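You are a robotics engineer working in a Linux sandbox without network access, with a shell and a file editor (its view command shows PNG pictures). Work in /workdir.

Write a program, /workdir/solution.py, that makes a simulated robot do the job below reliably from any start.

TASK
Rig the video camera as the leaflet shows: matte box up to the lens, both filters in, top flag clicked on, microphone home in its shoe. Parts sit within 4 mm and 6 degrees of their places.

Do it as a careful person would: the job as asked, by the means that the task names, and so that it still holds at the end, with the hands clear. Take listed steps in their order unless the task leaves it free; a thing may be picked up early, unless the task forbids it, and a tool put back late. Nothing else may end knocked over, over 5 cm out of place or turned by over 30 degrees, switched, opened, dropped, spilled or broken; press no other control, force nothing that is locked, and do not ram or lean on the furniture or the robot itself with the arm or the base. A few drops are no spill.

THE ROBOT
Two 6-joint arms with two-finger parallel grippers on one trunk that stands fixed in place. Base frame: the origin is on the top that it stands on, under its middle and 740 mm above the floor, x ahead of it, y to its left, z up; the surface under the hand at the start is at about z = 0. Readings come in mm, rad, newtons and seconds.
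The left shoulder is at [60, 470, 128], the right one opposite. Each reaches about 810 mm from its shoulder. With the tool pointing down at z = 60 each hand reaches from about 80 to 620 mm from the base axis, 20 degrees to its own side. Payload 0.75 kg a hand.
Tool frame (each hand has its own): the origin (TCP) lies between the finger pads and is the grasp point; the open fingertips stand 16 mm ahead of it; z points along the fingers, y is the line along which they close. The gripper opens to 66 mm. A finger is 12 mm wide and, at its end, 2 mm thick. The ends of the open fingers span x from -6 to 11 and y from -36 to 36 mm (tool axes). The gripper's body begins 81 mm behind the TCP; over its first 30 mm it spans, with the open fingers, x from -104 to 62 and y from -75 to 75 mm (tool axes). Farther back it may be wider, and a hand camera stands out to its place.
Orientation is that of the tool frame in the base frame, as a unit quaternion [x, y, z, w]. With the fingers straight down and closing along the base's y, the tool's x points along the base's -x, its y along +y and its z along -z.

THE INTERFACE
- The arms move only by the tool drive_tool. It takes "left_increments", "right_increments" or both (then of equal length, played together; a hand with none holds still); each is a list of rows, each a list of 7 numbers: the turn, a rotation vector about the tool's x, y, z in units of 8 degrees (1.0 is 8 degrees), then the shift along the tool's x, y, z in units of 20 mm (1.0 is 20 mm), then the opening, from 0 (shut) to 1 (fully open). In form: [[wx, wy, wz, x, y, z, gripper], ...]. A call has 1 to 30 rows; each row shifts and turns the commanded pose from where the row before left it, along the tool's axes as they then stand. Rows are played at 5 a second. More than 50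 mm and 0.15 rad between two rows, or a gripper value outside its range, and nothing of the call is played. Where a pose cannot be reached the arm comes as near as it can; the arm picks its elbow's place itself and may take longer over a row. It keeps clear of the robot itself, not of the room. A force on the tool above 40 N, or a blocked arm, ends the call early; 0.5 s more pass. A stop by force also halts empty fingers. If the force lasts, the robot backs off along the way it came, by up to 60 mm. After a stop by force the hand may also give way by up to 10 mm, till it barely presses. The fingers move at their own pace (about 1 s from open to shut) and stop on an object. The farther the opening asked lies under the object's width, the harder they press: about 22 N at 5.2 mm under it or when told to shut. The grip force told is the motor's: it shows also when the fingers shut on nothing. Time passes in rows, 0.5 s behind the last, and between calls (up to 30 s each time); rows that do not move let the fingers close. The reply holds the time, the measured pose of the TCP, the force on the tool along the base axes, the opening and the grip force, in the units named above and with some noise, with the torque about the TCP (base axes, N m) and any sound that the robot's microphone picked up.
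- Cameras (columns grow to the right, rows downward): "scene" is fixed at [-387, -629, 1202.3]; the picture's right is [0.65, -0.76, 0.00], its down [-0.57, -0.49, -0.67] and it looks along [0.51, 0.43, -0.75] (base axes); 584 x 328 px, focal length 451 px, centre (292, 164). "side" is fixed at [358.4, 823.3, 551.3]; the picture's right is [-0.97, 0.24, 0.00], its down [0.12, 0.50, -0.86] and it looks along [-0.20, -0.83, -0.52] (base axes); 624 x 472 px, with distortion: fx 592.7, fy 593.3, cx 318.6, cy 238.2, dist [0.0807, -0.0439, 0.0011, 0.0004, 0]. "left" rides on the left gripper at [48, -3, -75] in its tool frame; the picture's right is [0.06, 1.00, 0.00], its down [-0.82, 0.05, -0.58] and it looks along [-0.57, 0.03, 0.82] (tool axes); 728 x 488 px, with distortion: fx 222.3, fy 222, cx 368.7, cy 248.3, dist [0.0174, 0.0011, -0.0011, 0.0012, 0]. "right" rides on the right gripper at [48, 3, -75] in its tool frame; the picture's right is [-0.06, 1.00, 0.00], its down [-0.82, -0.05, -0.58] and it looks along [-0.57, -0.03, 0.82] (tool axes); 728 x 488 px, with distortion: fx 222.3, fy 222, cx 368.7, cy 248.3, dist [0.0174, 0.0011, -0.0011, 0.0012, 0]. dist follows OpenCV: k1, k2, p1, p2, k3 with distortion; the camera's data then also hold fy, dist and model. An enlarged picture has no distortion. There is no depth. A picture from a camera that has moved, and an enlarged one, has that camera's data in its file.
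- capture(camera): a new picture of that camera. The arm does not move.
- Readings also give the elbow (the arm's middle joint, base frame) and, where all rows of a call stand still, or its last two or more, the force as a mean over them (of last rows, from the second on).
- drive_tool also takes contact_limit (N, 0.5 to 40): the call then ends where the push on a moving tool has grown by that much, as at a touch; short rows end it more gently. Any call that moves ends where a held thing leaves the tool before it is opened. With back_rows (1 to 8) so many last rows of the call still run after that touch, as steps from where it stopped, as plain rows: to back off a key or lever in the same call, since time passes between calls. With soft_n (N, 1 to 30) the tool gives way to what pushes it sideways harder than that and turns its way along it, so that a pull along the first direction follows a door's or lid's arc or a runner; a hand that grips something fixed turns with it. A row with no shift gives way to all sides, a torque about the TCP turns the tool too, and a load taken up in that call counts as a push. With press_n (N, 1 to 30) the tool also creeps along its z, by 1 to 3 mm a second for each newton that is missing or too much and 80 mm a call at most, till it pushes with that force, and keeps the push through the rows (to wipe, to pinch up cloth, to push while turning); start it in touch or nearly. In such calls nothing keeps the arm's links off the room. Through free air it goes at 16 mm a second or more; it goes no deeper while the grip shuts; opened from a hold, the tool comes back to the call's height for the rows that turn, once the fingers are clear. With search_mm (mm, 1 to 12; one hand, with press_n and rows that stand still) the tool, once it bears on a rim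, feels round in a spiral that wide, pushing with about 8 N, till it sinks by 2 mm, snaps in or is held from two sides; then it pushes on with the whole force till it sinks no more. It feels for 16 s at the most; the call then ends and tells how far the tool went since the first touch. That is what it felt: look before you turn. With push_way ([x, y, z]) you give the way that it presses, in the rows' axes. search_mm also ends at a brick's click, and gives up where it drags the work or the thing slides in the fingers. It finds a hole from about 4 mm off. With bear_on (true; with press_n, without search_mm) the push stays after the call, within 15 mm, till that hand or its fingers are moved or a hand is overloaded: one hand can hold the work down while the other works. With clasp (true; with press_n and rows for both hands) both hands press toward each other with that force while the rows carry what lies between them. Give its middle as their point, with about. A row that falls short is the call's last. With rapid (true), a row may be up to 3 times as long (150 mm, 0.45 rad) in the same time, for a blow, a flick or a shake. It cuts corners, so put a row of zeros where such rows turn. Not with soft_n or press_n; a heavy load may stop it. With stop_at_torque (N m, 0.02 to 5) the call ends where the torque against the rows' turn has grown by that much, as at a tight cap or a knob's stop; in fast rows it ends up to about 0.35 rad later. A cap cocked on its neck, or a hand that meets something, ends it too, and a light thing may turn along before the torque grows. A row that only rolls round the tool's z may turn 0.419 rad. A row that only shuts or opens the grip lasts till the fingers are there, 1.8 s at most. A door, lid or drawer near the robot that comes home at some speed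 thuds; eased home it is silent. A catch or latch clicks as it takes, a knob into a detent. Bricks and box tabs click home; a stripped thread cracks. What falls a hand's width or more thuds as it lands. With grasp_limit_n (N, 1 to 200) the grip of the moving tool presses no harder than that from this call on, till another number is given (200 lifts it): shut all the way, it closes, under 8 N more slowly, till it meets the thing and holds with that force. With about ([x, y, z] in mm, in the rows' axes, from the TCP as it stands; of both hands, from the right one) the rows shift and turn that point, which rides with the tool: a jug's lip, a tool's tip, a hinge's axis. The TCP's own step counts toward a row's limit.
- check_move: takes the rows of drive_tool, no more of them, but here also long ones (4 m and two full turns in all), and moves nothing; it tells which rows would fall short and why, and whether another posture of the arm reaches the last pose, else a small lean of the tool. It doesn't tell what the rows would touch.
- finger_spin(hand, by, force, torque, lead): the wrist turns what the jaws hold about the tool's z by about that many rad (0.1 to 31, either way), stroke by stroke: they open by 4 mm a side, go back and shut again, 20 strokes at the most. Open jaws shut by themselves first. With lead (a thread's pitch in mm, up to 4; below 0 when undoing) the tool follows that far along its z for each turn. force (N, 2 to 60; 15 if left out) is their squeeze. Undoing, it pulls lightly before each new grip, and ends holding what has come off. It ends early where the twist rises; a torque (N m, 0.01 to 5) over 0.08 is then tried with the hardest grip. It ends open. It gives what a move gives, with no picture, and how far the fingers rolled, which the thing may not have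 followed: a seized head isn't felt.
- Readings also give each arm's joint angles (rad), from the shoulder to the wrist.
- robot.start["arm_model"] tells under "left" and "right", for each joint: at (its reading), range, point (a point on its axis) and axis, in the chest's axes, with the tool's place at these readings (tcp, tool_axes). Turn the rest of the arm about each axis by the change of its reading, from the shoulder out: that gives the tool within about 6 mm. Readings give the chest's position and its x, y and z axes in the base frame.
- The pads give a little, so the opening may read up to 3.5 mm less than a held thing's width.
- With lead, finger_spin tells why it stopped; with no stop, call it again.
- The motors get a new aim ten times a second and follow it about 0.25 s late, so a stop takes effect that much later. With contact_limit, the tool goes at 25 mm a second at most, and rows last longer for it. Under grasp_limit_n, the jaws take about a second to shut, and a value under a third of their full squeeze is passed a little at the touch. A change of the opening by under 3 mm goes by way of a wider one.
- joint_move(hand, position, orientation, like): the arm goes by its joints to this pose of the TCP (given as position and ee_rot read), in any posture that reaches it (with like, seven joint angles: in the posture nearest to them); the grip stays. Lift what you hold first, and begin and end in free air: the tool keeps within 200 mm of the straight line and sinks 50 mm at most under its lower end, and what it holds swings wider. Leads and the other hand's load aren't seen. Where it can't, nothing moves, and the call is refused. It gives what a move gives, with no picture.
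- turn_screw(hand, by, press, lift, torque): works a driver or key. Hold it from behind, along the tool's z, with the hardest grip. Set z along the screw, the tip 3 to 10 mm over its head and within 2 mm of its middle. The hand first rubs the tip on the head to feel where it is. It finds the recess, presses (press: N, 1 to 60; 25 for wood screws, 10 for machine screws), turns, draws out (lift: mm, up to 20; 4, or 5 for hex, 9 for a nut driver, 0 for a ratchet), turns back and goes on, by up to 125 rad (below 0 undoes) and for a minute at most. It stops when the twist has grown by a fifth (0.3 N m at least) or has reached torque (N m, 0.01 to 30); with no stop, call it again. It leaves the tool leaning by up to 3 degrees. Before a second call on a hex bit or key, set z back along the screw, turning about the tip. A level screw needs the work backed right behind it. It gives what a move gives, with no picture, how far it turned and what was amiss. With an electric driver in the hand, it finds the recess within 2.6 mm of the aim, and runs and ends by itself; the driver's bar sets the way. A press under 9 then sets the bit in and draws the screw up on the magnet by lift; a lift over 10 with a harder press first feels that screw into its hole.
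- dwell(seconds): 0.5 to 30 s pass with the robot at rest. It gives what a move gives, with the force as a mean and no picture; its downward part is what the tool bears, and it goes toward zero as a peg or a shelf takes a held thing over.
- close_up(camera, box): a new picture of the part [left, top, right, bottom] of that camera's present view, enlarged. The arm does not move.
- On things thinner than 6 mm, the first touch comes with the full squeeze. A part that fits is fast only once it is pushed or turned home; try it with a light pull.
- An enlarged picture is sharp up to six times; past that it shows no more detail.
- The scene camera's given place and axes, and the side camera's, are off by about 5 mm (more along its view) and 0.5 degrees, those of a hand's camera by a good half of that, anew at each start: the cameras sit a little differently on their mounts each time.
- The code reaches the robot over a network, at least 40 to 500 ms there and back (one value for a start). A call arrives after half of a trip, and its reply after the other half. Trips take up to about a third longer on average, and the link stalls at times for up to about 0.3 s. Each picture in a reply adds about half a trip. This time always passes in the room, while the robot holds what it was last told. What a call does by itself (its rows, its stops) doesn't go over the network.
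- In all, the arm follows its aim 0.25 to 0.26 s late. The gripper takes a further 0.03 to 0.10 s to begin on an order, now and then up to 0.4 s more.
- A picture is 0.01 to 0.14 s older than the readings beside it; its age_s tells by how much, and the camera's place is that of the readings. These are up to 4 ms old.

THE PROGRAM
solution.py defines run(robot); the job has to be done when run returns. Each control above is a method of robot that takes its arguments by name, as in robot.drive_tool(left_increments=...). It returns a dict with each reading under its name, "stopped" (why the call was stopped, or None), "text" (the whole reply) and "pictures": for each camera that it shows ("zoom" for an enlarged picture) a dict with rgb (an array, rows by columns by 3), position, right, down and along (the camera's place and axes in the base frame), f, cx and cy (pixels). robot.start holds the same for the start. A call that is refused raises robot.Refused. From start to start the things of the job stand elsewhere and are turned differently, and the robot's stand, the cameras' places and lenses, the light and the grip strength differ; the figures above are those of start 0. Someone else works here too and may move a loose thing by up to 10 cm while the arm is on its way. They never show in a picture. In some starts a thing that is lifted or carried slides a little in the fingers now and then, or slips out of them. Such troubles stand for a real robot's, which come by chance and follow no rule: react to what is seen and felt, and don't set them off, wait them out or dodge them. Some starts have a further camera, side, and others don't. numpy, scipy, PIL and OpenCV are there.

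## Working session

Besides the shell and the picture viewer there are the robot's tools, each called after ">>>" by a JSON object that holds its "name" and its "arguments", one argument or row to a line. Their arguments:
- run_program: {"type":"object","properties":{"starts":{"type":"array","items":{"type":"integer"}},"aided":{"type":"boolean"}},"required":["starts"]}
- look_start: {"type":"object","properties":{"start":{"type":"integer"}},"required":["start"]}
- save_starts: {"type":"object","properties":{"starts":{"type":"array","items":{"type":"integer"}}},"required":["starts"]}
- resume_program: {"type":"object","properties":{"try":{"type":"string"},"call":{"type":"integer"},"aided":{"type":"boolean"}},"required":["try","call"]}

Start 0 reads:
t: 0.0
left_position: [267.8, 232.3, 321.4]
left_ee_rot: [0.002, 1.0, 0.008, -0.007]
left_wrist_force: [0.7, 1.3, 0.3]
left_wrist_torque: [0.04, -0.02, 0.03]
left_finger_gap: 66.0
left_grip_force: 0.0
left_joint angles: [0.852, -0.087, 0.0, 1.356, 0.002, 1.894, 0.848]
left_elbow: [82.0, 444.9, 432.0]
right_position: [300.3, -470.4, 323.9]
right_ee_rot: [-0.002, 1.0, 0.0, -0.009]
right_wrist_force: [0.7, 0.7, -0.6]
right_wrist_torque: [0.03, 0.0, 0.0]
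right_finger_gap: 66.0
right_grip_force: 0.2
right_joint angles: [-0.002, -0.332, 0.0, 1.59, 0.0, 1.902, -0.005]
right_elbow: [17.9, -470.0, 431.1]
chest position: [0.2, 0.0, 128.1]
chest axes: [[1.0, 0.0, 0.0], [0.0, 1.0, 0.0], [0.0, 0.0, 1.0]]
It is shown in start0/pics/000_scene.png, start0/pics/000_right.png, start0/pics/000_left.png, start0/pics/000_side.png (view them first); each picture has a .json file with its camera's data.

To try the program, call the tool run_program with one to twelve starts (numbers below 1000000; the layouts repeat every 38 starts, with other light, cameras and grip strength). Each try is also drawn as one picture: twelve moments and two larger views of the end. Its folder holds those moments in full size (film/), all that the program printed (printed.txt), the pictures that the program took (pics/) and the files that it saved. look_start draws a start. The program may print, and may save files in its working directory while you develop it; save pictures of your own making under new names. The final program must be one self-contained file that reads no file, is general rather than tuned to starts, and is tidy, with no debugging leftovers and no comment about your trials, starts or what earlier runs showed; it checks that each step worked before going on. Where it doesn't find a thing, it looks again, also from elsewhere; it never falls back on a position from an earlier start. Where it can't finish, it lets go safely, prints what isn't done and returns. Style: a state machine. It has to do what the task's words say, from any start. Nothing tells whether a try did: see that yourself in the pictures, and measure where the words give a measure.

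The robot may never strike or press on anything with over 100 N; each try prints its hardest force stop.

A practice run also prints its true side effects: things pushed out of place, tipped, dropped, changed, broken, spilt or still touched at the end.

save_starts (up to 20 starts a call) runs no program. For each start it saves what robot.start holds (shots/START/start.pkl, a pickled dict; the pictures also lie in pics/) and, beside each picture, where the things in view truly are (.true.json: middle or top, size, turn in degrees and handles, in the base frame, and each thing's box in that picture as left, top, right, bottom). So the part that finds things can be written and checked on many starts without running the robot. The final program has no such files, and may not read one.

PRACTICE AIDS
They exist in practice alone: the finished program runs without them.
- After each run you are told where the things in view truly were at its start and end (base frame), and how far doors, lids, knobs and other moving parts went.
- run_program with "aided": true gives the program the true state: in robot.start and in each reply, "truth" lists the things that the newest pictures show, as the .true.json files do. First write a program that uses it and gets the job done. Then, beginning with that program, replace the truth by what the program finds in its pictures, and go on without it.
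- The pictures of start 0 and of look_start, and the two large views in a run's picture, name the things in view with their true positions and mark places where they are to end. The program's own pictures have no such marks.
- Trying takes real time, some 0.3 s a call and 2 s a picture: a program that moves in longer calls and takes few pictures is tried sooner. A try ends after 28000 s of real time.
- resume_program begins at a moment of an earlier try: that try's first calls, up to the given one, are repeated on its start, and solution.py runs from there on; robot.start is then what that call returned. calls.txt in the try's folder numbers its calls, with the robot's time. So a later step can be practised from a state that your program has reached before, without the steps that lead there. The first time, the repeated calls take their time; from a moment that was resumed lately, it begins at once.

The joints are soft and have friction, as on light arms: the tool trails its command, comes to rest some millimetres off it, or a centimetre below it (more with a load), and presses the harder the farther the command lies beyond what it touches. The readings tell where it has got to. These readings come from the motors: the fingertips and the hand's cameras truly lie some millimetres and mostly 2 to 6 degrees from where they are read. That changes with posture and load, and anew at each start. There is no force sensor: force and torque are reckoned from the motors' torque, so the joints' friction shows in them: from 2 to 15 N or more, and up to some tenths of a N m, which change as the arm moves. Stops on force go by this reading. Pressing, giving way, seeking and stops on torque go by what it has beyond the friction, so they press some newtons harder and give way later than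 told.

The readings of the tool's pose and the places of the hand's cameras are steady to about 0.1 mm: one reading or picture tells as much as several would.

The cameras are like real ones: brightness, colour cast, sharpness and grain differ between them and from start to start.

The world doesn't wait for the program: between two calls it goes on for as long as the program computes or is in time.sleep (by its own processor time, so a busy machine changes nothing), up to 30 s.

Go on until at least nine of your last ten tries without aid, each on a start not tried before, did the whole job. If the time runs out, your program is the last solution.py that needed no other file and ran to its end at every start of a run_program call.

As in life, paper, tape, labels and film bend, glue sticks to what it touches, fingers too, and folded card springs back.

```bash
cd /workdir && ls -laR . | head -50 && cat start0/pics/*.json && nproc && free -g && python3 -c "import sys,numpy,scipy,cv2;print(sys.version,numpy.__version__,scipy.__version__,cv2.__version__)"
```

```text
.:
total 16
drwxr-xr-x  4 agent agent 4096 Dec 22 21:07 .
drwxr-xr-x 22 root  root  4096 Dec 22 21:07 ..
drwxr-xr-x  2 agent agent 4096 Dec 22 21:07 pics
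drwxr-xr-x  3 agent agent 4096 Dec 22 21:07 start0

./pics:
total 8
drwxr-xr-x 2 agent agent 4096 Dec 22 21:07 .
drwxr-xr-x 4 agent agent 4096 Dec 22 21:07 ..

./start0:
total 12
drwxr-xr-x 3 agent agent 4096 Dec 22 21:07 .
drwxr-xr-x 4 agent agent 4096 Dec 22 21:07 ..
drwxr-xr-x 2 agent agent 4096 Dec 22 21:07 pics

./start0/pics:
total 1648
drwxr-xr-x 2 agent agent   4096 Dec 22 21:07 .
drwxr-xr-x 3 agent agent   4096 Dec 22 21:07 ..
-rw-r--r-- 1 agent agent    271 Jan  1  1970 000_left.json
-rw-r--r-- 1 agent agent 479408 Jan  1  1970 000_left.png
-rw-r--r-- 1 agent agent    276 Jan  1  1970 000_right.json
-rw-r--r-- 1 agent agent 518918 Jan  1  1970 000_right.png
-rw-r--r-- 1 agent agent    198 Jan  1  1970 000_scene.json
-rw-r--r-- 1 agent agent 291448 Jan  1  1970 000_scene.png
-rw-r--r-- 1 agent agent    271 Jan  1  1970 000_side.json
-rw-r--r-- 1 agent agent 363104 Jan  1  1970 000_side.png
{"position": [220.2, 227.6, 397.7], "right": [-0.0575, 0.9983, 0.016], "down": [0.8255, 0.0385, 0.563], "along": [0.5614, 0.0457, -0.8263], "f": 222.3, "cx": 368.7, "cy": 248.3, "fy": 222.0, "dist": [0.0174, 0.0011, -0.0011, 0.0012, 0], "model": "radial", "age_s": 0.041}{"position": [253.9, -467.5, 399.8], "right": [0.0554, 0.9984, -0.0016], "down": [0.8277, -0.0451, 0.5594], "along": [0.5584, -0.0323, -0.8289], "f": 222.3, "cx": 368.7, "cy": 248.3, "fy": 222.0, "dist": [0.0174, 0.0011, -0.0011, 0.0012, 0], "model": "radial", "age_s": 0.043}{"position": [-387.0, -629.0, 1202.3], "right": [0.6502, -0.7598, 0.0], "down": [-0.5673, -0.4855, -0.6651], "along": [0.5054, 0.4325, -0.7467], "f": 450.6, "cx": 292.0, "cy": 164.0, "age_s": 0.041}{"position": [358.4, 823.3, 551.3], "right": [-0.971, 0.239, 0.0], "down": [0.1232, 0.5005, -0.8569], "along": [-0.2048, -0.8321, -0.5155], "f":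 592.7, "cx": 318.6, "cy": 238.2, "fy": 593.3, "dist": [0.0807, -0.0439, 0.0011, 0.0004, 0], "model": "radial", "age_s": 0.047}2
               total        used        free      shared  buff/cache   available
Mem:               3           0           3           0           0           3
Swap:              0           0           0
3.13.15 (main, Aug  5 2026, 12:25:43) [GCC 15.3.0] 2.3.5 1.16.1 4.12.0
```

View /workdir/start0/pics/000_scene.png

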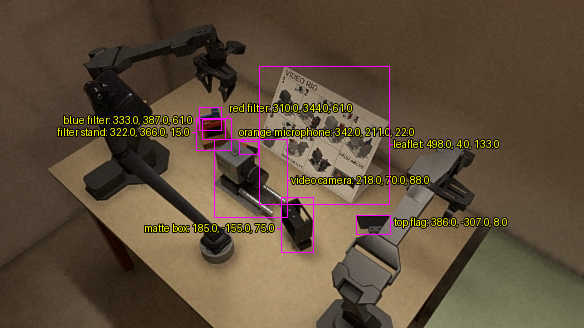

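View /workdir/start0/pics/000_right.png

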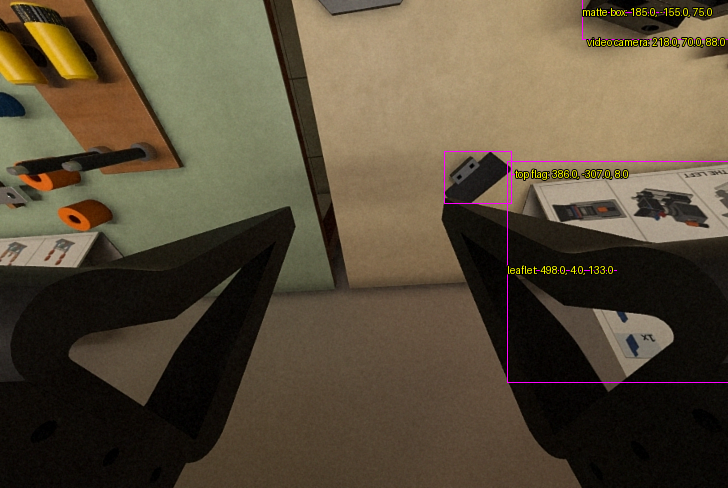

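View /workdir/start0/pics/000_left.png

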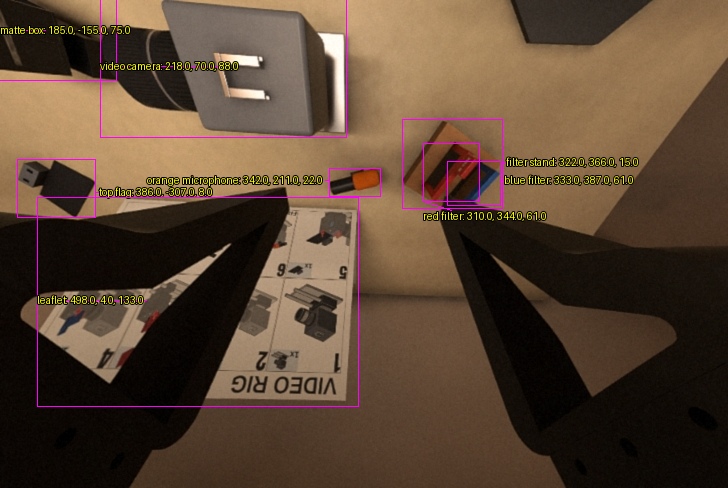

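View /workdir/start0/pics/000_side.png

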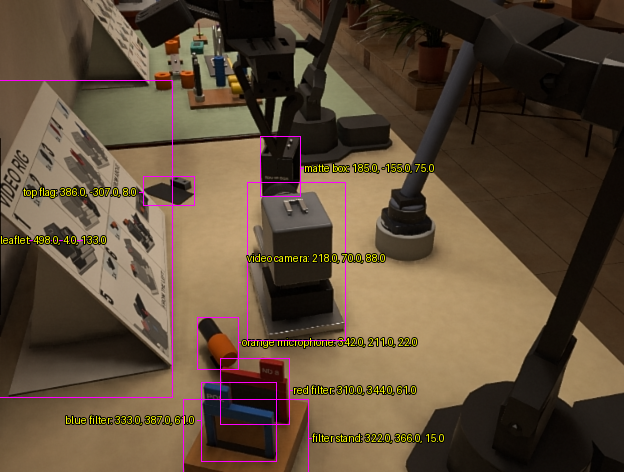

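>>> {"name": "save_starts", "arguments": {
  "starts": [0,1,2,3,4,5,6,7,8,9,10,11,12,13,14,15,16,17,18,19]
}}

```text
shots/0: start.pkl, pics/000_scene.true.json, pics/000_right.true.json, pics/000_left.true.json, pics/000_side.true.json
shots/1: start.pkl, pics/000_scene.true.json, pics/000_right.true.json, pics/000_left.true.json, pics/000_side.true.json
shots/2: start.pkl, pics/000_scene.true.json, pics/000_right.true.json, pics/000_left.true.json, pics/000_side.true.json
shots/3: start.pkl, pics/000_scene.true.json, pics/000_right.true.json, pics/000_left.true.json, pics/000_side.true.json
shots/4: start.pkl, pics/000_scene.true.json, pics/000_right.true.json, pics/000_left.true.json, pics/000_side.true.json
shots/5: start.pkl, pics/000_scene.true.json, pics/000_right.true.json, pics/000_left.true.json, pics/000_side.true.json
shots/6: start.pkl, pics/000_scene.true.json, pics/000_right.true.json, pics/000_left.true.json, pics/000_side.true.json
shots/7: start.pkl, pics/000_scene.true.json, pics/000_right.true.json, pics/000_left.true.json, pics/000_side.true.json
shots/8: start.pkl, pics/000_scene.true.json, pics/000_right.true.json, pics/000_left.true.json, pics/000_side.true.json
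shots/9: start.pkl, pics/000_scene.true.json, pics/000_right.true.json, pics/000_left.true.json, pics/000_side.true.json
shots/10: start.pkl, pics/000_scene.true.json, pics/000_right.true.json, pics/000_left.true.json, pics/000_side.true.json
shots/11: start.pkl, pics/000_scene.true.json, pics/000_right.true.json, pics/000_left.true.json, pics/000_side.true.json
shots/12: start.pkl, pics/000_scene.true.json, pics/000_right.true.json, pics/000_left.true.json, pics/000_side.true.json
shots/13: start.pkl, pics/000_scene.true.json, pics/000_right.true.json, pics/000_left.true.json, pics/000_side.true.json
shots/14: start.pkl, pics/000_scene.true.json, pics/000_right.true.json, pics/000_left.true.json, pics/000_side.true.json
shots/15: start.pkl, pics/000_scene.true.json, pics/000_right.true.json, pics/000_left.true.json, pics/000_side.true.json
shots/16: start.pkl, pics/000_scene.true.json, pics/000_right.true.json, pics/000_left.true.json, pics/000_side.true.json
shots/17: start.pkl, pics/000_scene.true.json, pics/000_right.true.json, pics/000_left.true.json, pics/000_side.true.json
shots/18: start.pkl, pics/000_scene.true.json, pics/000_right.true.json, pics/000_left.true.json, pics/000_side.true.json
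shots/19: start.pkl, pics/000_scene.true.json, pics/000_right.true.json, pics/000_left.true.json, pics/000_side.true.json
```

>>> {"name": "look_start", "arguments": {
  "start": 1
}}

```text
t: 0.0
left_position: [304.7, 180.9, 321.8]
left_ee_rot: [0.001, 1.0, 0.008, -0.005]
left_wrist_force: [0.1, 0.1, 0.6]
left_wrist_torque: [-0.02, 0.0, -0.01]
left_finger_gap: 66.1
left_grip_force: 0.0
left_joint angles: [0.869, 0.143, 0.0, 1.072, 0.0, 1.946, 0.866]
left_elbow: [126.0, 393.1, 416.8]
right_position: [300.4, -469.7, 324.1]
right_ee_rot: [-0.003, 1.0, -0.001, -0.009]
right_wrist_force: [0.2, -0.2, -0.7]
right_wrist_torque: [-0.03, 0.02, 0.02]
right_finger_gap: 66.1
right_grip_force: 0.1
right_joint angles: [0.002, -0.332, 0.0, 1.588, -0.002, 1.902, -0.005]
right_elbow: [17.8, -469.9, 431.1]
chest position: [-0.1, -0.0, 128.2]
chest axes: [[1.0, 0.0, 0.0], [0.0, 1.0, 0.0], [0.0, 0.0, 1.0]]
pictures: runs/002_start1/pics/000_scene.png, runs/002_start1/pics/000_right.png, runs/002_start1/pics/000_left.png, runs/002_start1/pics/000_side.png
```

>>> {"name": "save_starts", "arguments": {
  "starts": [20,21,22,23,24,25,26,27,28,29,30,31,32,33,34,35,36,37,38,39]
}}

```text
shots/20: start.pkl, pics/000_scene.true.json, pics/000_right.true.json, pics/000_left.true.json, pics/000_side.true.json
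shots/21: start.pkl, pics/000_scene.true.json, pics/000_right.true.json, pics/000_left.true.json, pics/000_side.true.json
shots/22: start.pkl, pics/000_scene.true.json, pics/000_right.true.json, pics/000_left.true.json, pics/000_side.true.json
shots/23: start.pkl, pics/000_scene.true.json, pics/000_right.true.json, pics/000_left.true.json, pics/000_side.true.json
shots/24: start.pkl, pics/000_scene.true.json, pics/000_right.true.json, pics/000_left.true.json, pics/000_side.true.json
shots/25: start.pkl, pics/000_scene.true.json, pics/000_right.true.json, pics/000_left.true.json, pics/000_side.true.json
shots/26: start.pkl, pics/000_scene.true.json, pics/000_right.true.json, pics/000_left.true.json, pics/000_side.true.json
shots/27: start.pkl, pics/000_scene.true.json, pics/000_right.true.json, pics/000_left.true.json, pics/000_side.true.json
shots/28: start.pkl, pics/000_scene.true.json, pics/000_right.true.json, pics/000_left.true.json, pics/000_side.true.json
shots/29: start.pkl, pics/000_scene.true.json, pics/000_right.true.json, pics/000_left.true.json, pics/000_side.true.json
shots/30: start.pkl, pics/000_scene.true.json, pics/000_right.true.json, pics/000_left.true.json, pics/000_side.true.json
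shots/31: start.pkl, pics/000_scene.true.json, pics/000_right.true.json, pics/000_left.true.json, pics/000_side.true.json
shots/32: start.pkl, pics/000_scene.true.json, pics/000_right.true.json, pics/000_left.true.json, pics/000_side.true.json
shots/33: start.pkl, pics/000_scene.true.json, pics/000_right.true.json, pics/000_left.true.json, pics/000_side.true.json
shots/34: start.pkl, pics/000_scene.true.json, pics/000_right.true.json, pics/000_left.true.json, pics/000_side.true.json
shots/35: start.pkl, pics/000_scene.true.json, pics/000_right.true.json, pics/000_left.true.json, pics/000_side.true.json
shots/36: start.pkl, pics/000_scene.true.json, pics/000_right.true.json, pics/000_left.true.json, pics/000_side.true.json
shots/37: start.pkl, pics/000_scene.true.json, pics/000_right.true.json, pics/000_left.true.json, pics/000_side.true.json
shots/38: start.pkl, pics/000_scene.true.json, pics/000_right.true.json, pics/000_left.true.json, pics/000_side.true.json
shots/39: start.pkl, pics/000_scene.true.json, pics/000_right.true.json, pics/000_left.true.json, pics/000_side.true.json
```

```bash
cd /workdir && ls shots/0 shots/0/pics && for c in scene left side; do cat shots/0/pics/000_$c.true.json; echo; echo; done; python3 -c "
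import pickle,pprint
s=pickle.load(open('shots/0/start.pkl','rb'))
for k,v in s.items():
    if k=='pictures':
        for c,p in v.items(): print(c,{a:(b.shape if a=='rgb' else b) for a,b in p.items()})
    else: print(k,v)
"
```

```text
shots/0:
pics
start.pkl

shots/0/pics:
000_left.json
000_left.png
000_left.true.json
000_right.json
000_right.png
000_right.true.json
000_scene.json
000_scene.png
000_scene.true.json
000_side.json
000_side.png
000_side.true.json
{"time_s": 0.0, "things": [{"name": "matte box", "centre": [185.0, -155.0, 75.0], "size": [56.0, 92.0, 150.0], "yaw": 160.0, "tilt": 0, "foot_top_z": [0.0, 150.0], "box": [281, 197, 313, 252]}, {"name": "red filter", "centre": [310.0, 344.0, 61.0], "size": [8.0, 74.0, 106.0], "yaw": -118.0, "tilt": 0, "foot_top_z": [8.0, 114.0], "box": [202, 119, 225, 139]}, {"name": "blue filter", "centre": [333.0, 387.0, 61.0], "size": [8.0, 74.0, 106.0], "yaw": -118.0, "tilt": 0, "foot_top_z": [8.0, 114.0], "box": [199, 107, 221, 130]}, {"name": "orange microphone", "centre": [342.0, 211.0, 22.0], "size": [82.0, 28.0, 44.0], "yaw": 107.0, "tilt": 0, "foot_top_z": [0.0, 44.0], "box": [239, 141, 258, 154]}, {"name": "top flag", "centre": [386.0, -307.0, 8.0], "size": [71.0, 109.0, 16.0], "yaw": 42.0, "tilt": 0, "foot_top_z": [0.0, 16.0], "box": [356, 215, 390, 234]}, {"name": "video camera", "centre": [218.0, 70.0, 88.0], "size": [250.0, 110.0, 175.0], "yaw": -90.0, "tilt": 0, "foot_top_z": [0.0, 175.0], "box": [214, 139, 287, 217]}, {"name": "filter stand", "centre": [322.0, 366.0, 15.0], "size": [110.0, 104.0, 30.0], "yaw": -118.0, "tilt": 0, "foot_top_z": [0.0, 30.0], "box": [196, 118, 231, 150]}, {"name": "leaflet", "centre": [498.0, 4.0, 133.0], "size": [420.0, 193.0, 265.0], "yaw": -90.0, "tilt": 0, "foot_top_z": [0.0, 265.0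], "box": [259, 66, 389, 204]}]}

{"time_s": 0.0, "things": [{"name": "matte box", "centre": [185.0, -155.0, 75.0], "size": [56.0, 92.0, 150.0], "yaw": 160.0, "tilt": 0, "foot_top_z": [0.0, 150.0], "box": [-25, -15, 116, 80]}, {"name": "red filter", "centre": [310.0, 344.0, 61.0], "size": [8.0, 74.0, 106.0], "yaw": -118.0, "tilt": 0, "foot_top_z": [8.0, 114.0], "box": [423, 143, 479, 201]}, {"name": "blue filter", "centre": [333.0, 387.0, 61.0], "size": [8.0, 74.0, 106.0], "yaw": -118.0, "tilt": 0, "foot_top_z": [8.0, 114.0], "box": [447, 161, 500, 205]}, {"name": "orange microphone", "centre": [342.0, 211.0, 22.0], "size": [82.0, 28.0, 44.0], "yaw": 107.0, "tilt": 0, "foot_top_z": [0.0, 44.0], "box": [329, 168, 380, 196]}, {"name": "top flag", "centre": [386.0, -307.0, 8.0], "size": [71.0, 109.0, 16.0], "yaw": 42.0, "tilt": 0, "foot_top_z": [0.0, 16.0], "box": [17, 159, 95, 217]}, {"name": "video camera", "centre": [218.0, 70.0, 88.0], "size": [250.0, 110.0, 175.0], "yaw": -90.0, "tilt": 0, "foot_top_z": [0.0, 175.0], "box": [100, -4, 346, 137]}, {"name": "filter stand", "centre": [322.0, 366.0, 15.0], "size": [110.0, 104.0, 30.0], "yaw": -118.0, "tilt": 0, "foot_top_z": [0.0, 30.0], "box": [402, 119, 502, 208]}, {"name": "leaflet", "centre": [498.0, 4.0, 133.0], "size": [420.0, 193.0, 265.0], "yaw": -90.0, "tilt": 0, "foot_top_z": [0.0, 265.0], "box": [37, 197, 358, 406]}]}

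{"time_s": 0.0, "things": [{"name": "matte box", "centre": [185.0, -155.0, 75.0], "size": [56.0, 92.0, 150.0], "yaw": 160.0, "tilt": 0, "foot_top_z": [0.0, 150.0], "box": [260, 136, 300, 196]}, {"name": "red filter", "centre": [310.0, 344.0, 61.0], "size": [8.0, 74.0, 106.0], "yaw": -118.0, "tilt": 0, "foot_top_z": [8.0, 114.0], "box": [220, 358, 289, 424]}, {"name": "blue filter", "centre": [333.0, 387.0, 61.0], "size": [8.0, 74.0, 106.0], "yaw": -118.0, "tilt": 0, "foot_top_z": [8.0, 114.0], "box": [201, 382, 276, 461]}, {"name": "orange microphone", "centre": [342.0, 211.0, 22.0], "size": [82.0, 28.0, 44.0], "yaw": 107.0, "tilt": 0, "foot_top_z": [0.0, 44.0], "box": [197, 317, 238, 369]}, {"name": "top flag", "centre": [386.0, -307.0, 8.0], "size": [71.0, 109.0, 16.0], "yaw": 42.0, "tilt": 0, "foot_top_z": [0.0, 16.0], "box": [143, 176, 194, 205]}, {"name": "video camera", "centre": [218.0, 70.0, 88.0], "size": [250.0, 110.0, 175.0], "yaw": -90.0, "tilt": 0, "foot_top_z": [0.0, 175.0], "box": [247, 182, 345, 340]}, {"name": "filter stand", "centre": [322.0, 366.0, 15.0], "size": [110.0, 104.0, 30.0], "yaw": -118.0, "tilt": 0, "foot_top_z": [0.0, 30.0], "box": [183, 399, 308, 478]}, {"name": "leaflet", "centre": [498.0, 4.0, 133.0], "size": [420.0, 193.0, 265.0], "yaw": -90.0, "tilt": 0, "foot_top_z": [0.0, 265.0], "box": [-1, 80, 172, 397]}]}

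stopped None
text t: 0.0
left_position: [267.8, 232.3, 321.4]
left_ee_rot: [0.002, 1.0, 0.008, -0.007]
left_wrist_force: [0.7, 1.3, 0.3]
left_wrist_torque: [0.04, -0.02, 0.03]
left_finger_gap: 66.0
left_grip_force: 0.0
left_joint angles: [0.852, -0.087, 0.0, 1.356, 0.002, 1.894, 0.848]
left_elbow: [82.0, 444.9, 432.0]
right_position: [300.3, -470.4, 323.9]
right_ee_rot: [-0.002, 1.0, 0.0, -0.009]
right_wrist_force: [0.7, 0.7, -0.6]
right_wrist_torque: [0.03, 0.0, 0.0]
right_finger_gap: 66.0
right_grip_force: 0.2
right_joint angles: [-0.002, -0.332, 0.0, 1.59, 0.0, 1.902, -0.005]
right_elbow: [17.9, -470.0, 431.1]
chest position: [0.2, 0.0, 128.1]
chest axes: [[1.0, 0.0, 0.0], [0.0, 1.0, 0.0], [0.0, 0.0, 1.0]]
t 0.0
left_position [267.8, 232.3, 321.4]
left_ee_rot [0.002, 1.0, 0.008, -0.007]
left_wrist_force [0.7, 1.3, 0.3]
left_wrist_torque [0.04, -0.02, 0.03]
left_finger_gap 66.0
left_grip_force 0.0
left_joint angles [0.852, -0.087, 0.0, 1.356, 0.002, 1.894, 0.848]
left_elbow [82.0, 444.9, 432.0]
right_position [300.3, -470.4, 323.9]
right_ee_rot [-0.002, 1.0, 0.0, -0.009]
right_wrist_force [0.7, 0.7, -0.6]
right_wrist_torque [0.03, 0.0, 0.0]
right_finger_gap 66.0
right_grip_force 0.2
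right_joint angles [-0.002, -0.332, 0.0, 1.59, 0.0, 1.902, -0.005]
right_elbow [17.9, -470.0, 431.1]
chest position [0.2, 0.0, 128.1]
chest axes [[1.0, 0.0, 0.0], [0.0, 1.0, 0.0], [0.0, 0.0, 1.0]]
scene {'position': array([-387. , -629. , 1202.3]), 'right': array([ 0.6502, -0.7598,  0.    ]), 'down': array([-0.5673, -0.4855, -0.6651]), 'along': array([ 0.5054,  0.4325, -0.7467]), 'f': 450.6, 'cx': 292.0, 'cy': 164.0, 'age_s': 0.041, 'rgb': (328, 584, 3)}
right {'position': array([ 253.9, -467.5,  399.8]), 'right': array([ 0.0554,  0.9984, -0.0016]), 'down': array([ 0.8277, -0.0451,  0.5594]), 'along': array([ 0.5584, -0.0323, -0.8289]), 'f': 222.3, 'cx': 368.7, 'cy': 248.3, 'fy': 222.0, 'dist': array([ 0.0174,  0.0011, -0.0011,  0.0012,  0.    ]), 'model': 'radial', 'age_s': 0.043, 'rgb': (488, 728, 3)}
left {'position': array([220.2, 227.6, 397.7]), 'right': array([-0.0575,  0.9983,  0.016 ]), 'down': array([0.8255, 0.0385, 0.563 ]), 'along': array([ 0.5614,  0.0457, -0.8263]), 'f': 222.3, 'cx': 368.7, 'cy': 248.3, 'fy': 222.0, 'dist': array([ 0.0174,  0.0011, -0.0011,  0.0012,  0.    ]), 'model': 'radial', 'age_s': 0.041, 'rgb': (488, 728, 3)}
side {'position': array([358.4, 823.3, 551.3]), 'right': array([-0.971,  0.239,  0.   ]), 'down': array([ 0.1232,  0.5005, -0.8569]), 'along': array([-0.2048, -0.8321, -0.5155]), 'f': 592.7, 'cx': 318.6, 'cy': 238.2, 'fy': 593.3, 'dist': array([ 0.0807, -0.0439,  0.0011,  0.0004,  0.    ]), 'model': 'radial', 'age_s': 0.047, 'rgb': (472, 624, 3)}
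arm_model {'left': {'at': [0.8519, -0.08657, 0.0, 1.35595, 0.00105, 1.89298, 0.84875], 'range': [[-3.05433, 3.05433], [-1.81514, 1.22173], [0.0, 0.0], [0.03491, 3.10669], [-3.05433, 3.05433], [-1.8326, 2.19911], [-3.05433, 3.05433]], 'point': [[60.0, 470.0, -48.0], [60.0, 470.0, 0.0], [60.0, 470.0, 0.0], [82.0, 444.9, 304.1], [207.8, 301.1, 363.4], [270.6, 229.3, 393.1], [269.1, 230.8, 288.4]], 'axis': [[0.0, 0.0, -1.0], [0.7526, 0.6585, 0.0], [0.0, 0.0, 0.0], [0.7526, 0.6585, 0.0], [-0.6288, 0.7186, -0.2969], [0.7528, 0.6583, -0.001], [0.0145, -0.015, 0.9998]], 'slides': [False, False, False, False, False, False, False], 'tcp': [267.8, 232.3, 193.4], 'tool_axes': [[-0.9999, 0.0027, 0.0137], [0.0029, 0.9999, 0.015], [-0.0137, 0.015, -0.9998]]}, 'right': {'at': [-0.00087, -0.33249, 0.0, 1.58947, -0.00052, 1.90258, -0.00541], 'range': [[-3.05433, 3.05433], [-1.81514, 1.22173], [0.0, 0.0], [0.03491, 3.10669], [-3.05433, 3.05433], [-1.8326, 2.19911], [-3.05433, 3.05433]], 'point': [[60.0, -470.0, -48.0], [60.0, -470.0, 0.0], [60.0, -470.0, 0.0], [18.4, -470.0, 303.0], [208.6, -470.1, 364.8], [303.7, -470.2, 395.6], [301.8, -470.3, 290.9]], 'axis': [[0.0, 0.0, 1.0], [0.0009, 1.0, 0.0], [0.0, 0.0, 0.0], [0.0009, 1.0, 0.0], [0.9512, -0.0009, 0.3086], [0.0011, 1.0, -0.0005], [-0.0181, -0.0005, -0.9998]], 'slides': [False, False, False, False, False, False, False], 'tcp': [300.2, -470.3, 195.9], 'tool_axes': [[-0.9998, -0.0035, 0.0173], [-0.0035, 1.0, -0.0004], [-0.0173, -0.0005, -0.9999]]}}
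```

```bash
cd /workdir && mkdir -p tools view && cat > tools/table.py <<'E'
import json,pickle,glob
for s in range(40):
    th={}
    for c in ['scene','left','right','side']:
        try:
            for t in json.load(open(f'shots/{s}/pics/000_{c}.true.json'))['things']: th[t['name']]=t
        except Exception as e: print(s,c,'none')
    st=pickle.load(open(f'shots/{s}/start.pkl','rb'))
    print(s, 'L',st['left_position'],'R',st['right_position'], 'scene',st['pictures']['scene']['position'],st['pictures']['scene']['f'],st['pictures']['scene']['rgb'].shape,'side',st['pictures']['side']['position'], st['pictures']['left']['f'],st['pictures']['left']['rgb'].shape, st['chest position'])
    for n,t in th.items():
        print('    ',n,t['centre'],t['size'],t['yaw'],t['tilt'], {k:v for k,v in t.items() if k not in('name','centre','size','yaw','tilt','foot_top_z','box')})
E
python3 tools/table.py | head -130
```

```text
0 L [267.8, 232.3, 321.4] R [300.3, -470.4, 323.9] scene [-387.  -629.  1202.3] 450.6 (328, 584, 3) side [358.4 823.3 551.3] 222.3 (488, 728, 3) [0.2, 0.0, 128.1]
     matte box [185.0, -155.0, 75.0] [56.0, 92.0, 150.0] 160.0 0 {}
     red filter [310.0, 344.0, 61.0] [8.0, 74.0, 106.0] -118.0 0 {}
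     blue filter [333.0, 387.0, 61.0] [8.0, 74.0, 106.0] -118.0 0 {}
     orange microphone [342.0, 211.0, 22.0] [82.0, 28.0, 44.0] 107.0 0 {}
     top flag [386.0, -307.0, 8.0] [71.0, 109.0, 16.0] 42.0 0 {}
     video camera [218.0, 70.0, 88.0] [250.0, 110.0, 175.0] -90.0 0 {}
     filter stand [322.0, 366.0, 15.0] [110.0, 104.0, 30.0] -118.0 0 {}
     leaflet [498.0, 4.0, 133.0] [420.0, 193.0, 265.0] -90.0 0 {}
1 L [304.7, 180.9, 321.8] R [300.4, -469.7, 324.1] scene [-213.6 -505.4  953. ] 417.5 (328, 584, 3) side [ 362.3 -983.8  379.3] 222.3 (488, 728, 3) [-0.1, -0.0, 128.2]
     matte box [135.0, -220.0, 75.0] [56.0, 92.0, 150.0] 80.0 0 {}
     red filter [469.0, 257.0, 61.0] [8.0, 74.0, 106.0] -122.0 0 {}
     blue filter [494.0, 297.0, 61.0] [8.0, 74.0, 106.0] -122.0 0 {}
     orange microphone [212.0, 292.0, 22.0] [82.0, 28.0, 44.0] 174.0 0 {}
     top flag [312.0, -334.0, 8.0] [71.0, 109.0, 16.0] 170.0 0 {}
     video camera [318.0, 70.0, 88.0] [250.0, 110.0, 175.0] -90.0 0 {}
     filter stand [481.0, 277.0, 15.0] [110.0, 104.0, 30.0] -122.0 0 {}
2 L [299.7, 468.7, 324.0] R [294.8, -195.8, 321.8] scene [-451.6  581.9  910.8] 450.6 (328, 584, 3) side [  459.3 -1009.7   542.6] 222.3 (488, 728, 3) [-0.0, 0.1, 128.2]
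     matte box [232.0, -311.0, 75.0] [56.0, 92.0, 150.0] 30.0 0 {}
     red filter [272.0, 165.0, 61.0] [8.0, 74.0, 106.0] -92.0 0 {}
     blue filter [274.0, 213.0, 61.0] [8.0, 74.0, 106.0] -92.0 0 {}
     orange microphone [49.0, 246.0, 22.0] [82.0, 28.0, 44.0] 4.0 0 {}
     top flag [286.0, -511.0, 8.0] [71.0, 109.0, 16.0] 142.0 0 {}
     video camera [218.0, -80.0, 88.0] [250.0, 110.0, 175.0] -90.0 0 {}
     leaflet [481.0, -229.0, 133.0] [420.0, 193.0, 265.0] -89.0 0 {}
     filter stand [273.0, 189.0, 15.0] [110.0, 104.0, 30.0] -92.0 0 {}
3 L [277.1, 84.1, 320.5] R [268.5, -106.6, 320.8] scene [-422.9 -804.  1186.8] 450.6 (328, 584, 3) side [-386.   739.3  518.7] 222.3 (488, 728, 3) [0.0, 0.0, 128.0]
     matte box [43.0, -241.0, 75.0] [56.0, 92.0, 150.0] 163.0 0 {}
     red filter [343.0, 112.0, 61.0] [8.0, 74.0, 106.0] -110.0 0 {}
     blue filter [359.0, 157.0, 61.0] [8.0, 74.0, 106.0] -110.0 0 {}
     orange microphone [226.0, 289.0, 22.0] [82.0, 28.0, 44.0] -54.0 0 {}
     top flag [161.0, -286.0, 8.0] [71.0, 109.0, 16.0] 8.0 0 {}
     video camera [268.0, -80.0, 88.0] [250.0, 110.0, 175.0] -90.0 0 {}
     filter stand [351.0, 134.0, 15.0] [110.0, 104.0, 30.0] -110.0 0 {}
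     leaflet [492.0, -269.0, 133.0] [420.0, 193.0, 265.0] -80.0 0 {}
4 L [286.9, 208.3, 321.9] R [300.5, -470.7, 324.3] scene [-266.3 -832.3 1196.9] 450.6 (328, 584, 3) side [-587.8  891.9  630.3] 222.3 (488, 728, 3) [-0.0, 0.0, 127.9]
     matte box [186.0, -66.0, 75.0] [56.0, 92.0, 150.0] 110.0 0 {}
     red filter [443.0, 264.0, 61.0] [8.0, 74.0, 106.0] -92.0 0 {}
     blue filter [445.0, 312.0, 61.0] [8.0, 74.0, 106.0] -92.0 0 {}
     orange microphone [135.0, 194.0, 22.0] [82.0, 28.0, 44.0] -108.0 0 {}
     top flag [348.0, -214.0, 8.0] [71.0, 109.0, 16.0] -174.0 0 {}
     video camera [318.0, 70.0, 88.0] [250.0, 110.0, 175.0] -90.0 0 {}
     filter stand [444.0, 288.0, 15.0] [110.0, 104.0, 30.0] -92.0 0 {}
     leaflet [552.0, -25.0, 133.0] [420.0, 193.0, 265.0] -90.0 0 {}
5 L [270.0, 230.2, 321.7] R [300.2, -469.3, 324.0] scene [ -38.3  721.5 1256.9] 450.6 (328, 584, 3) side [-327.2  718.   450.1] 222.3 (488, 728, 3) [0.2, 0.1, 128.0]
     matte box [179.0, -85.0, 75.0] [56.0, 92.0, 150.0] -160.0 0 {}
     red filter [431.0, 345.0, 61.0] [8.0, 74.0, 106.0] -63.0 0 {}
     blue filter [410.0, 388.0, 61.0] [8.0, 74.0, 106.0] -63.0 0 {}
     orange microphone [137.0, 178.0, 22.0] [82.0, 28.0, 44.0] 105.0 0 {}
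     top flag [239.0, -266.0, 8.0] [71.0, 109.0, 16.0] -174.0 0 {}
     video camera [318.0, 70.0, 88.0] [250.0, 110.0, 175.0] -90.0 0 {}
     filter stand [421.0, 367.0, 15.0] [110.0, 104.0, 30.0] -63.0 0 {}
6 L [274.8, 223.8, 322.0] R [300.5, -469.3, 324.1] scene [-477.6 -453.7  713.6] 437.9 (328, 584, 3) side [337.3 853.4 607.7] 222.3 (488, 728, 3) [0.0, 0.2, 128.1]
     matte box [170.0, -171.0, 75.0] [56.0, 92.0, 150.0] -141.0 0 {}
     red filter [356.0, 344.0, 61.0] [8.0, 74.0, 106.0] -121.0 0 {}
     blue filter [381.0, 386.0, 61.0] [8.0, 74.0, 106.0] -121.0 0 {}
     orange microphone [177.0, 172.0, 22.0] [82.0, 28.0, 44.0] -49.0 0 {}
     top flag [297.0, -382.0, 8.0] [71.0, 109.0, 16.0] -170.0 0 {}
     video camera [318.0, 70.0, 88.0] [250.0, 110.0, 175.0] -90.0 0 {}
     filter stand [368.0, 365.0, 15.0] [110.0, 104.0, 30.0] -121.0 0 {}
     leaflet [555.0, 16.0, 133.0] [420.0, 193.0, 265.0] -104.0 0 {}
7 L [288.8, 206.0, 322.1] R [300.0, -469.4, 324.4] scene [ -54.9 -574.   945.2] 388.7 (328, 584, 3) side [ -692.3 -1968.9   709.9] 222.3 (488, 728, 3) [0.1, -0.1, 128.0]
     matte box [80.0, -204.0, 75.0] [56.0, 92.0, 150.0] 94.0 0 {}
     red filter [485.0, 213.0, 61.0] [8.0, 74.0, 106.0] -72.0 0 {}
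     blue filter [470.0, 259.0, 61.0] [8.0, 74.0, 106.0] -72.0 0 {}
     orange microphone [254.0, 349.0, 22.0] [82.0, 28.0, 44.0] 158.0 0 {}
     top flag [270.0, -274.0, 8.0] [71.0, 109.0, 16.0] 28.0 0 {}
     video camera [318.0, 70.0, 88.0] [250.0, 110.0, 175.0] -90.0 0 {}
     filter stand [478.0, 236.0, 15.0] [110.0, 104.0, 30.0] -72.0 0 {}
8 L [298.4, 191.8, 321.8] R [300.2, -470.9, 324.1] scene [604.6 476.1 872.4] 404.5 (328, 584, 3) side [-430.9  497.6  376.1] 222.3 (488, 728, 3) [-0.0, 0.0, 127.9]
     matte box [372.0, -221.0, 75.0] [56.0, 92.0, 150.0] 141.0 0 {}
     red filter [280.0, 317.0, 61.0] [8.0, 74.0, 106.0] -111.0 0 {}
     blue filter [298.0, 362.0, 61.0] [8.0, 74.0, 106.0] -111.0 0 {}
     orange microphone [412.0, 223.0, 22.0] [82.0, 28.0, 44.0] 95.0 0 {}
     top flag [171.0, -308.0, 8.0] [71.0, 109.0, 16.0] 27.0 0 {}
     video camera [318.0, 70.0, 88.0] [250.0, 110.0, 175.0] -90.0 0 {}
     filter stand [289.0, 340.0, 15.0] [110.0, 104.0, 30.0] -111.0 0 {}
     leaflet [579.0, -22.0, 133.0] [420.0, 193.0, 265.0] -85.0 0 {}
9 L [330.6, 296.8, 321.8] R [300.5, -469.7, 324.4] scene [  20.2 -623.3  948.2] 321.9 (328, 584, 3) side [ 477.1 -916.1  457.1] 222.3 (488, 728, 3) [-0.0, -0.0, 128.0]
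     matte box [358.0, -106.0, 75.0] [56.0, 92.0, 150.0] 94.0 0 {}
     red filter [418.0, 301.0, 61.0] [8.0, 74.0, 106.0] -84.0 0 {}
     blue filter [413.0, 349.0, 61.0] [8.0, 74.0, 106.0] -84.0 0 {}
     orange microphone [197.0, 266.0, 22.0] [82.0, 28.0, 44.0] -160.0 0 {}
     top flag [268.0, -393.0, 8.0] [71.0, 109.0, 16.0] 42.0 0 {}
     video camera [318.0, 70.0, 88.0] [250.0, 110.0, 175.0] -90.0 0 {}
     filter stand [415.0, 325.0, 15.0] [110.0, 104.0, 30.0] -84.0 0 {}
10 L [267.9, 110.5, 321.3] R [307.2, -175.9, 321.0] scene [-313.1 -876.8 1129.4] 450.6 (328, 584, 3) side [-497.1  542.8  385.3] 222.3 (488, 728, 3) [0.0, -0.1, 128.1]
     matte box [227.0, -352.0, 75.0] [56.0, 92.0, 150.0] 13.0 0 {}
     red filter [397.0, 148.0, 61.0] [8.0, 74.0, 106.0] -54.0 0 {}
     blue filter [369.0, 187.0, 61.0] [8.0, 74.0, 106.0] -54.0 0 {}
     orange microphone [270.0, 287.0, 22.0] [82.0, 28.0, 44.0] -177.0 0 {}
     top flag [19.0, -290.0, 8.0] [71.0, 109.0, 16.0] -147.0 0 {}
     video camera [268.0, -80.0, 88.0] [250.0, 110.0, 175.0] -90.0 0 {}
     filter stand [383.0, 167.0, 15.0] [110.0, 104.0, 30.0] -54.0 0 {}
     leaflet [530.0, -322.0, 133.0] [420.0, 193.0, 265.0] -87.0 0 {}
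11 L [281.6, 215.0, 322.0] R [300.3, -469.7, 323.7] scene [-308.7 -629.2  792.9] 389.4 (328, 584, 3) side [-448.6  926.   670.9] 222.3 (488, 728, 3) [-0.0, -0.0, 128.0]
     matte box [233.0, -127.0, 75.0] [56.0, 92.0, 150.0] -147.0 0 {}
     red filter [405.0, 234.0, 61.0] [8.0, 74.0, 106.0] -66.0 0 {}
     blue filter [386.0, 278.0, 61.0] [8.0, 74.0, 106.0] -66.0 0 {}
     orange microphone [111.0, 239.0, 22.0] [82.0, 28.0, 44.0] -63.0 0 {}
     top flag [190.0, -335.0, 8.0] [71.0, 109.0, 16.0] 120.0 0 {}
     video camera [218.0, 70.0, 88.0] [250.0, 110.0, 175.0] -90.0 0 {}
     filter stand [395.0, 256.0, 15.0] [110.0, 104.0, 30.0] -66.0 0 {}
     leaflet [495.0, -86.0, 133.0] [420.0, 193.0, 265.0] -94.0 0 {}
12 L [264.5, 118.3, 321.0] R [257.2, -130.9, 320.8] scene [ -170.  -1027.2  1060. ] 450.6 (328, 584, 3) side [-386.6  631.1  539.8] 222.3 (488, 728, 3) [0.1, -0.0, 128.1]
     matte box [66.0, -213.0, 75.0] [56.0, 92.0, 150.0] 151.0 0 {}
     red filter [280.0, 183.0, 61.0] [8.0, 74.0, 106.0] -75.0 0 {}
     blue filter [267.0, 229.0, 61.0] [8.0, 74.0, 106.0] -75.0 0 {}
     orange microphone [123.0, 119.0, 22.0] [82.0, 28.0, 44.0] 128.0 0 {}
     top flag [237.0, -319.0, 8.0] [71.0, 109.0, 16.0] 100.0 0 {}
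     video camera [268.0, -80.0, 88.0] [250.0, 110.0, 175.0] -90.0 0 {}
     filter stand [274.0, 206.0, 15.0] [110.0, 104.0, 30.0] -75.0 0 {}
     leaflet [536.0, -272.0, 133.0] [420.0, 193.0, 265.0] -91.0 0 {}
13 L [301.3, 187.1, 321.7] R [300.2, -469.7, 324.0] scene [-249.7  618.  1257.5] 450.6 (328, 584, 3) side [193.1 887.8 449.8] 222.3 (488, 728, 3) [0.2, 0.2, 128.0]
     matte box [309.0, -237.0, 75.0] [56.0, 92.0, 150.0] 134.0 0 {}
     red filter [475.0, 317.0, 61.0] [8.0, 74.0, 106.0] -57.0 0 {}
     blue filter [449.0, 357.0, 61.0] [8.0, 74.0, 106.0] -57.0 0 {}
     orange microphone [192.0, 148.0, 22.0] [82.0, 28.0, 44.0] -135.0 0 {}
     top flag [420.0, -386.0, 8.0] [71.0, 109.0, 16.0] -91.0 0 {}
     video camera [318.0, 70.0, 88.0] [250.0, 110.0, 175.0] -90.0 0 {}
     filter stand [462.0, 337.0, 15.0] [110.0, 104.0, 30.0] -57.0 0 {}
     leaflet [561.0, 22.0, 133.0] [420.0, 193.0, 265.0] -96.0 0 {}
14 L [278.4, 219.9, 321.5] R [300.1, -469.5, 324.0] scene [-316.4 -703.2 1208.2] 450.6 (328, 584, 3) side [431.9 724.3 387.6] 222.3 (488, 728, 3) [-0.1, 0.1, 128.0]
     matte box [297.0, -215.0, 75.0] [56.0, 92.0, 150.0] 114.0 0 {}
     red filter [359.0, 203.0, 61.0] [8.0, 74.0, 106.0] -87.0 0 {}
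     blue filter [357.0, 251.0, 61.0] [8.0, 74.0, 106.0] -87.0 0 {}
     orange microphone [132.0, 203.0, 22.0] [82.0, 28.0, 44.0] 27.0 0 {}
     top flag [86.0, -157.0, 8.0] [71.0, 109.0, 16.0] -76.0 0 {}
     video camera [268.0, 20.0, 88.0] [250.0, 110.0, 175.0] -90.0 0 {}
     filter stand [358.0, 227.0, 15.0] [110.0, 104.0, 30.0] -87.0 0 {}Traceback (most recent call last):
  File "/workdir/tools/table.py", line 9, in <module>
    print(s, 'L',st['left_position'],'R',st['right_position'], 'scene',st['pictures']['scene']['position'],st['pictures']['scene']['f'],st['pictures']['scene']['rgb'].shape,'side',st['pictures']['side']['position'], st['pictures']['left']['f'],st['pictures']['left']['rgb'].shape, st['chest position'])
    ~~~~~^^^^^^^^^^^^^^^^^^^^^^^^^^^^^^^^^^^^^^^^^^^^^^^^^^^^^^^^^^^^^^^^^^^^^^^^^^^^^^^^^^^^^^^^^^^^^^^^^^^^^^^^^^^^^^^^^^^^^^^^^^^^^^^^^^^^^^^^^^^^^^^^^^^^^^^^^^^^^^^^^^^^^^^^^^^^^^^^^^^^^^^^^^^^^^^^^^^^^^^^^^^^^^^^^^^^^^^^^^^^^^^^^^^^^^^^^^^^^^^^^^^^^^^^^^^^^^^^^^^^^^^^^^^^^^^^^^^^^^^^^^^^^^^^^^^^^
BrokenPipeError: [Errno 32] Broken pipe
```

```bash
cd /workdir && python3 -c "
from PIL import Image
for k in range(2):
    W=Image.new('RGB',(584*3,328*4))
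    for i in range(12):
        W.paste(Image.open(f'shots/{i+12*k}/pics/000_scene.png'),(584*(i%3),328*(i//3)))
    W.save(f'view/scenes{k}.png')
"
```

```text
(no output)
```

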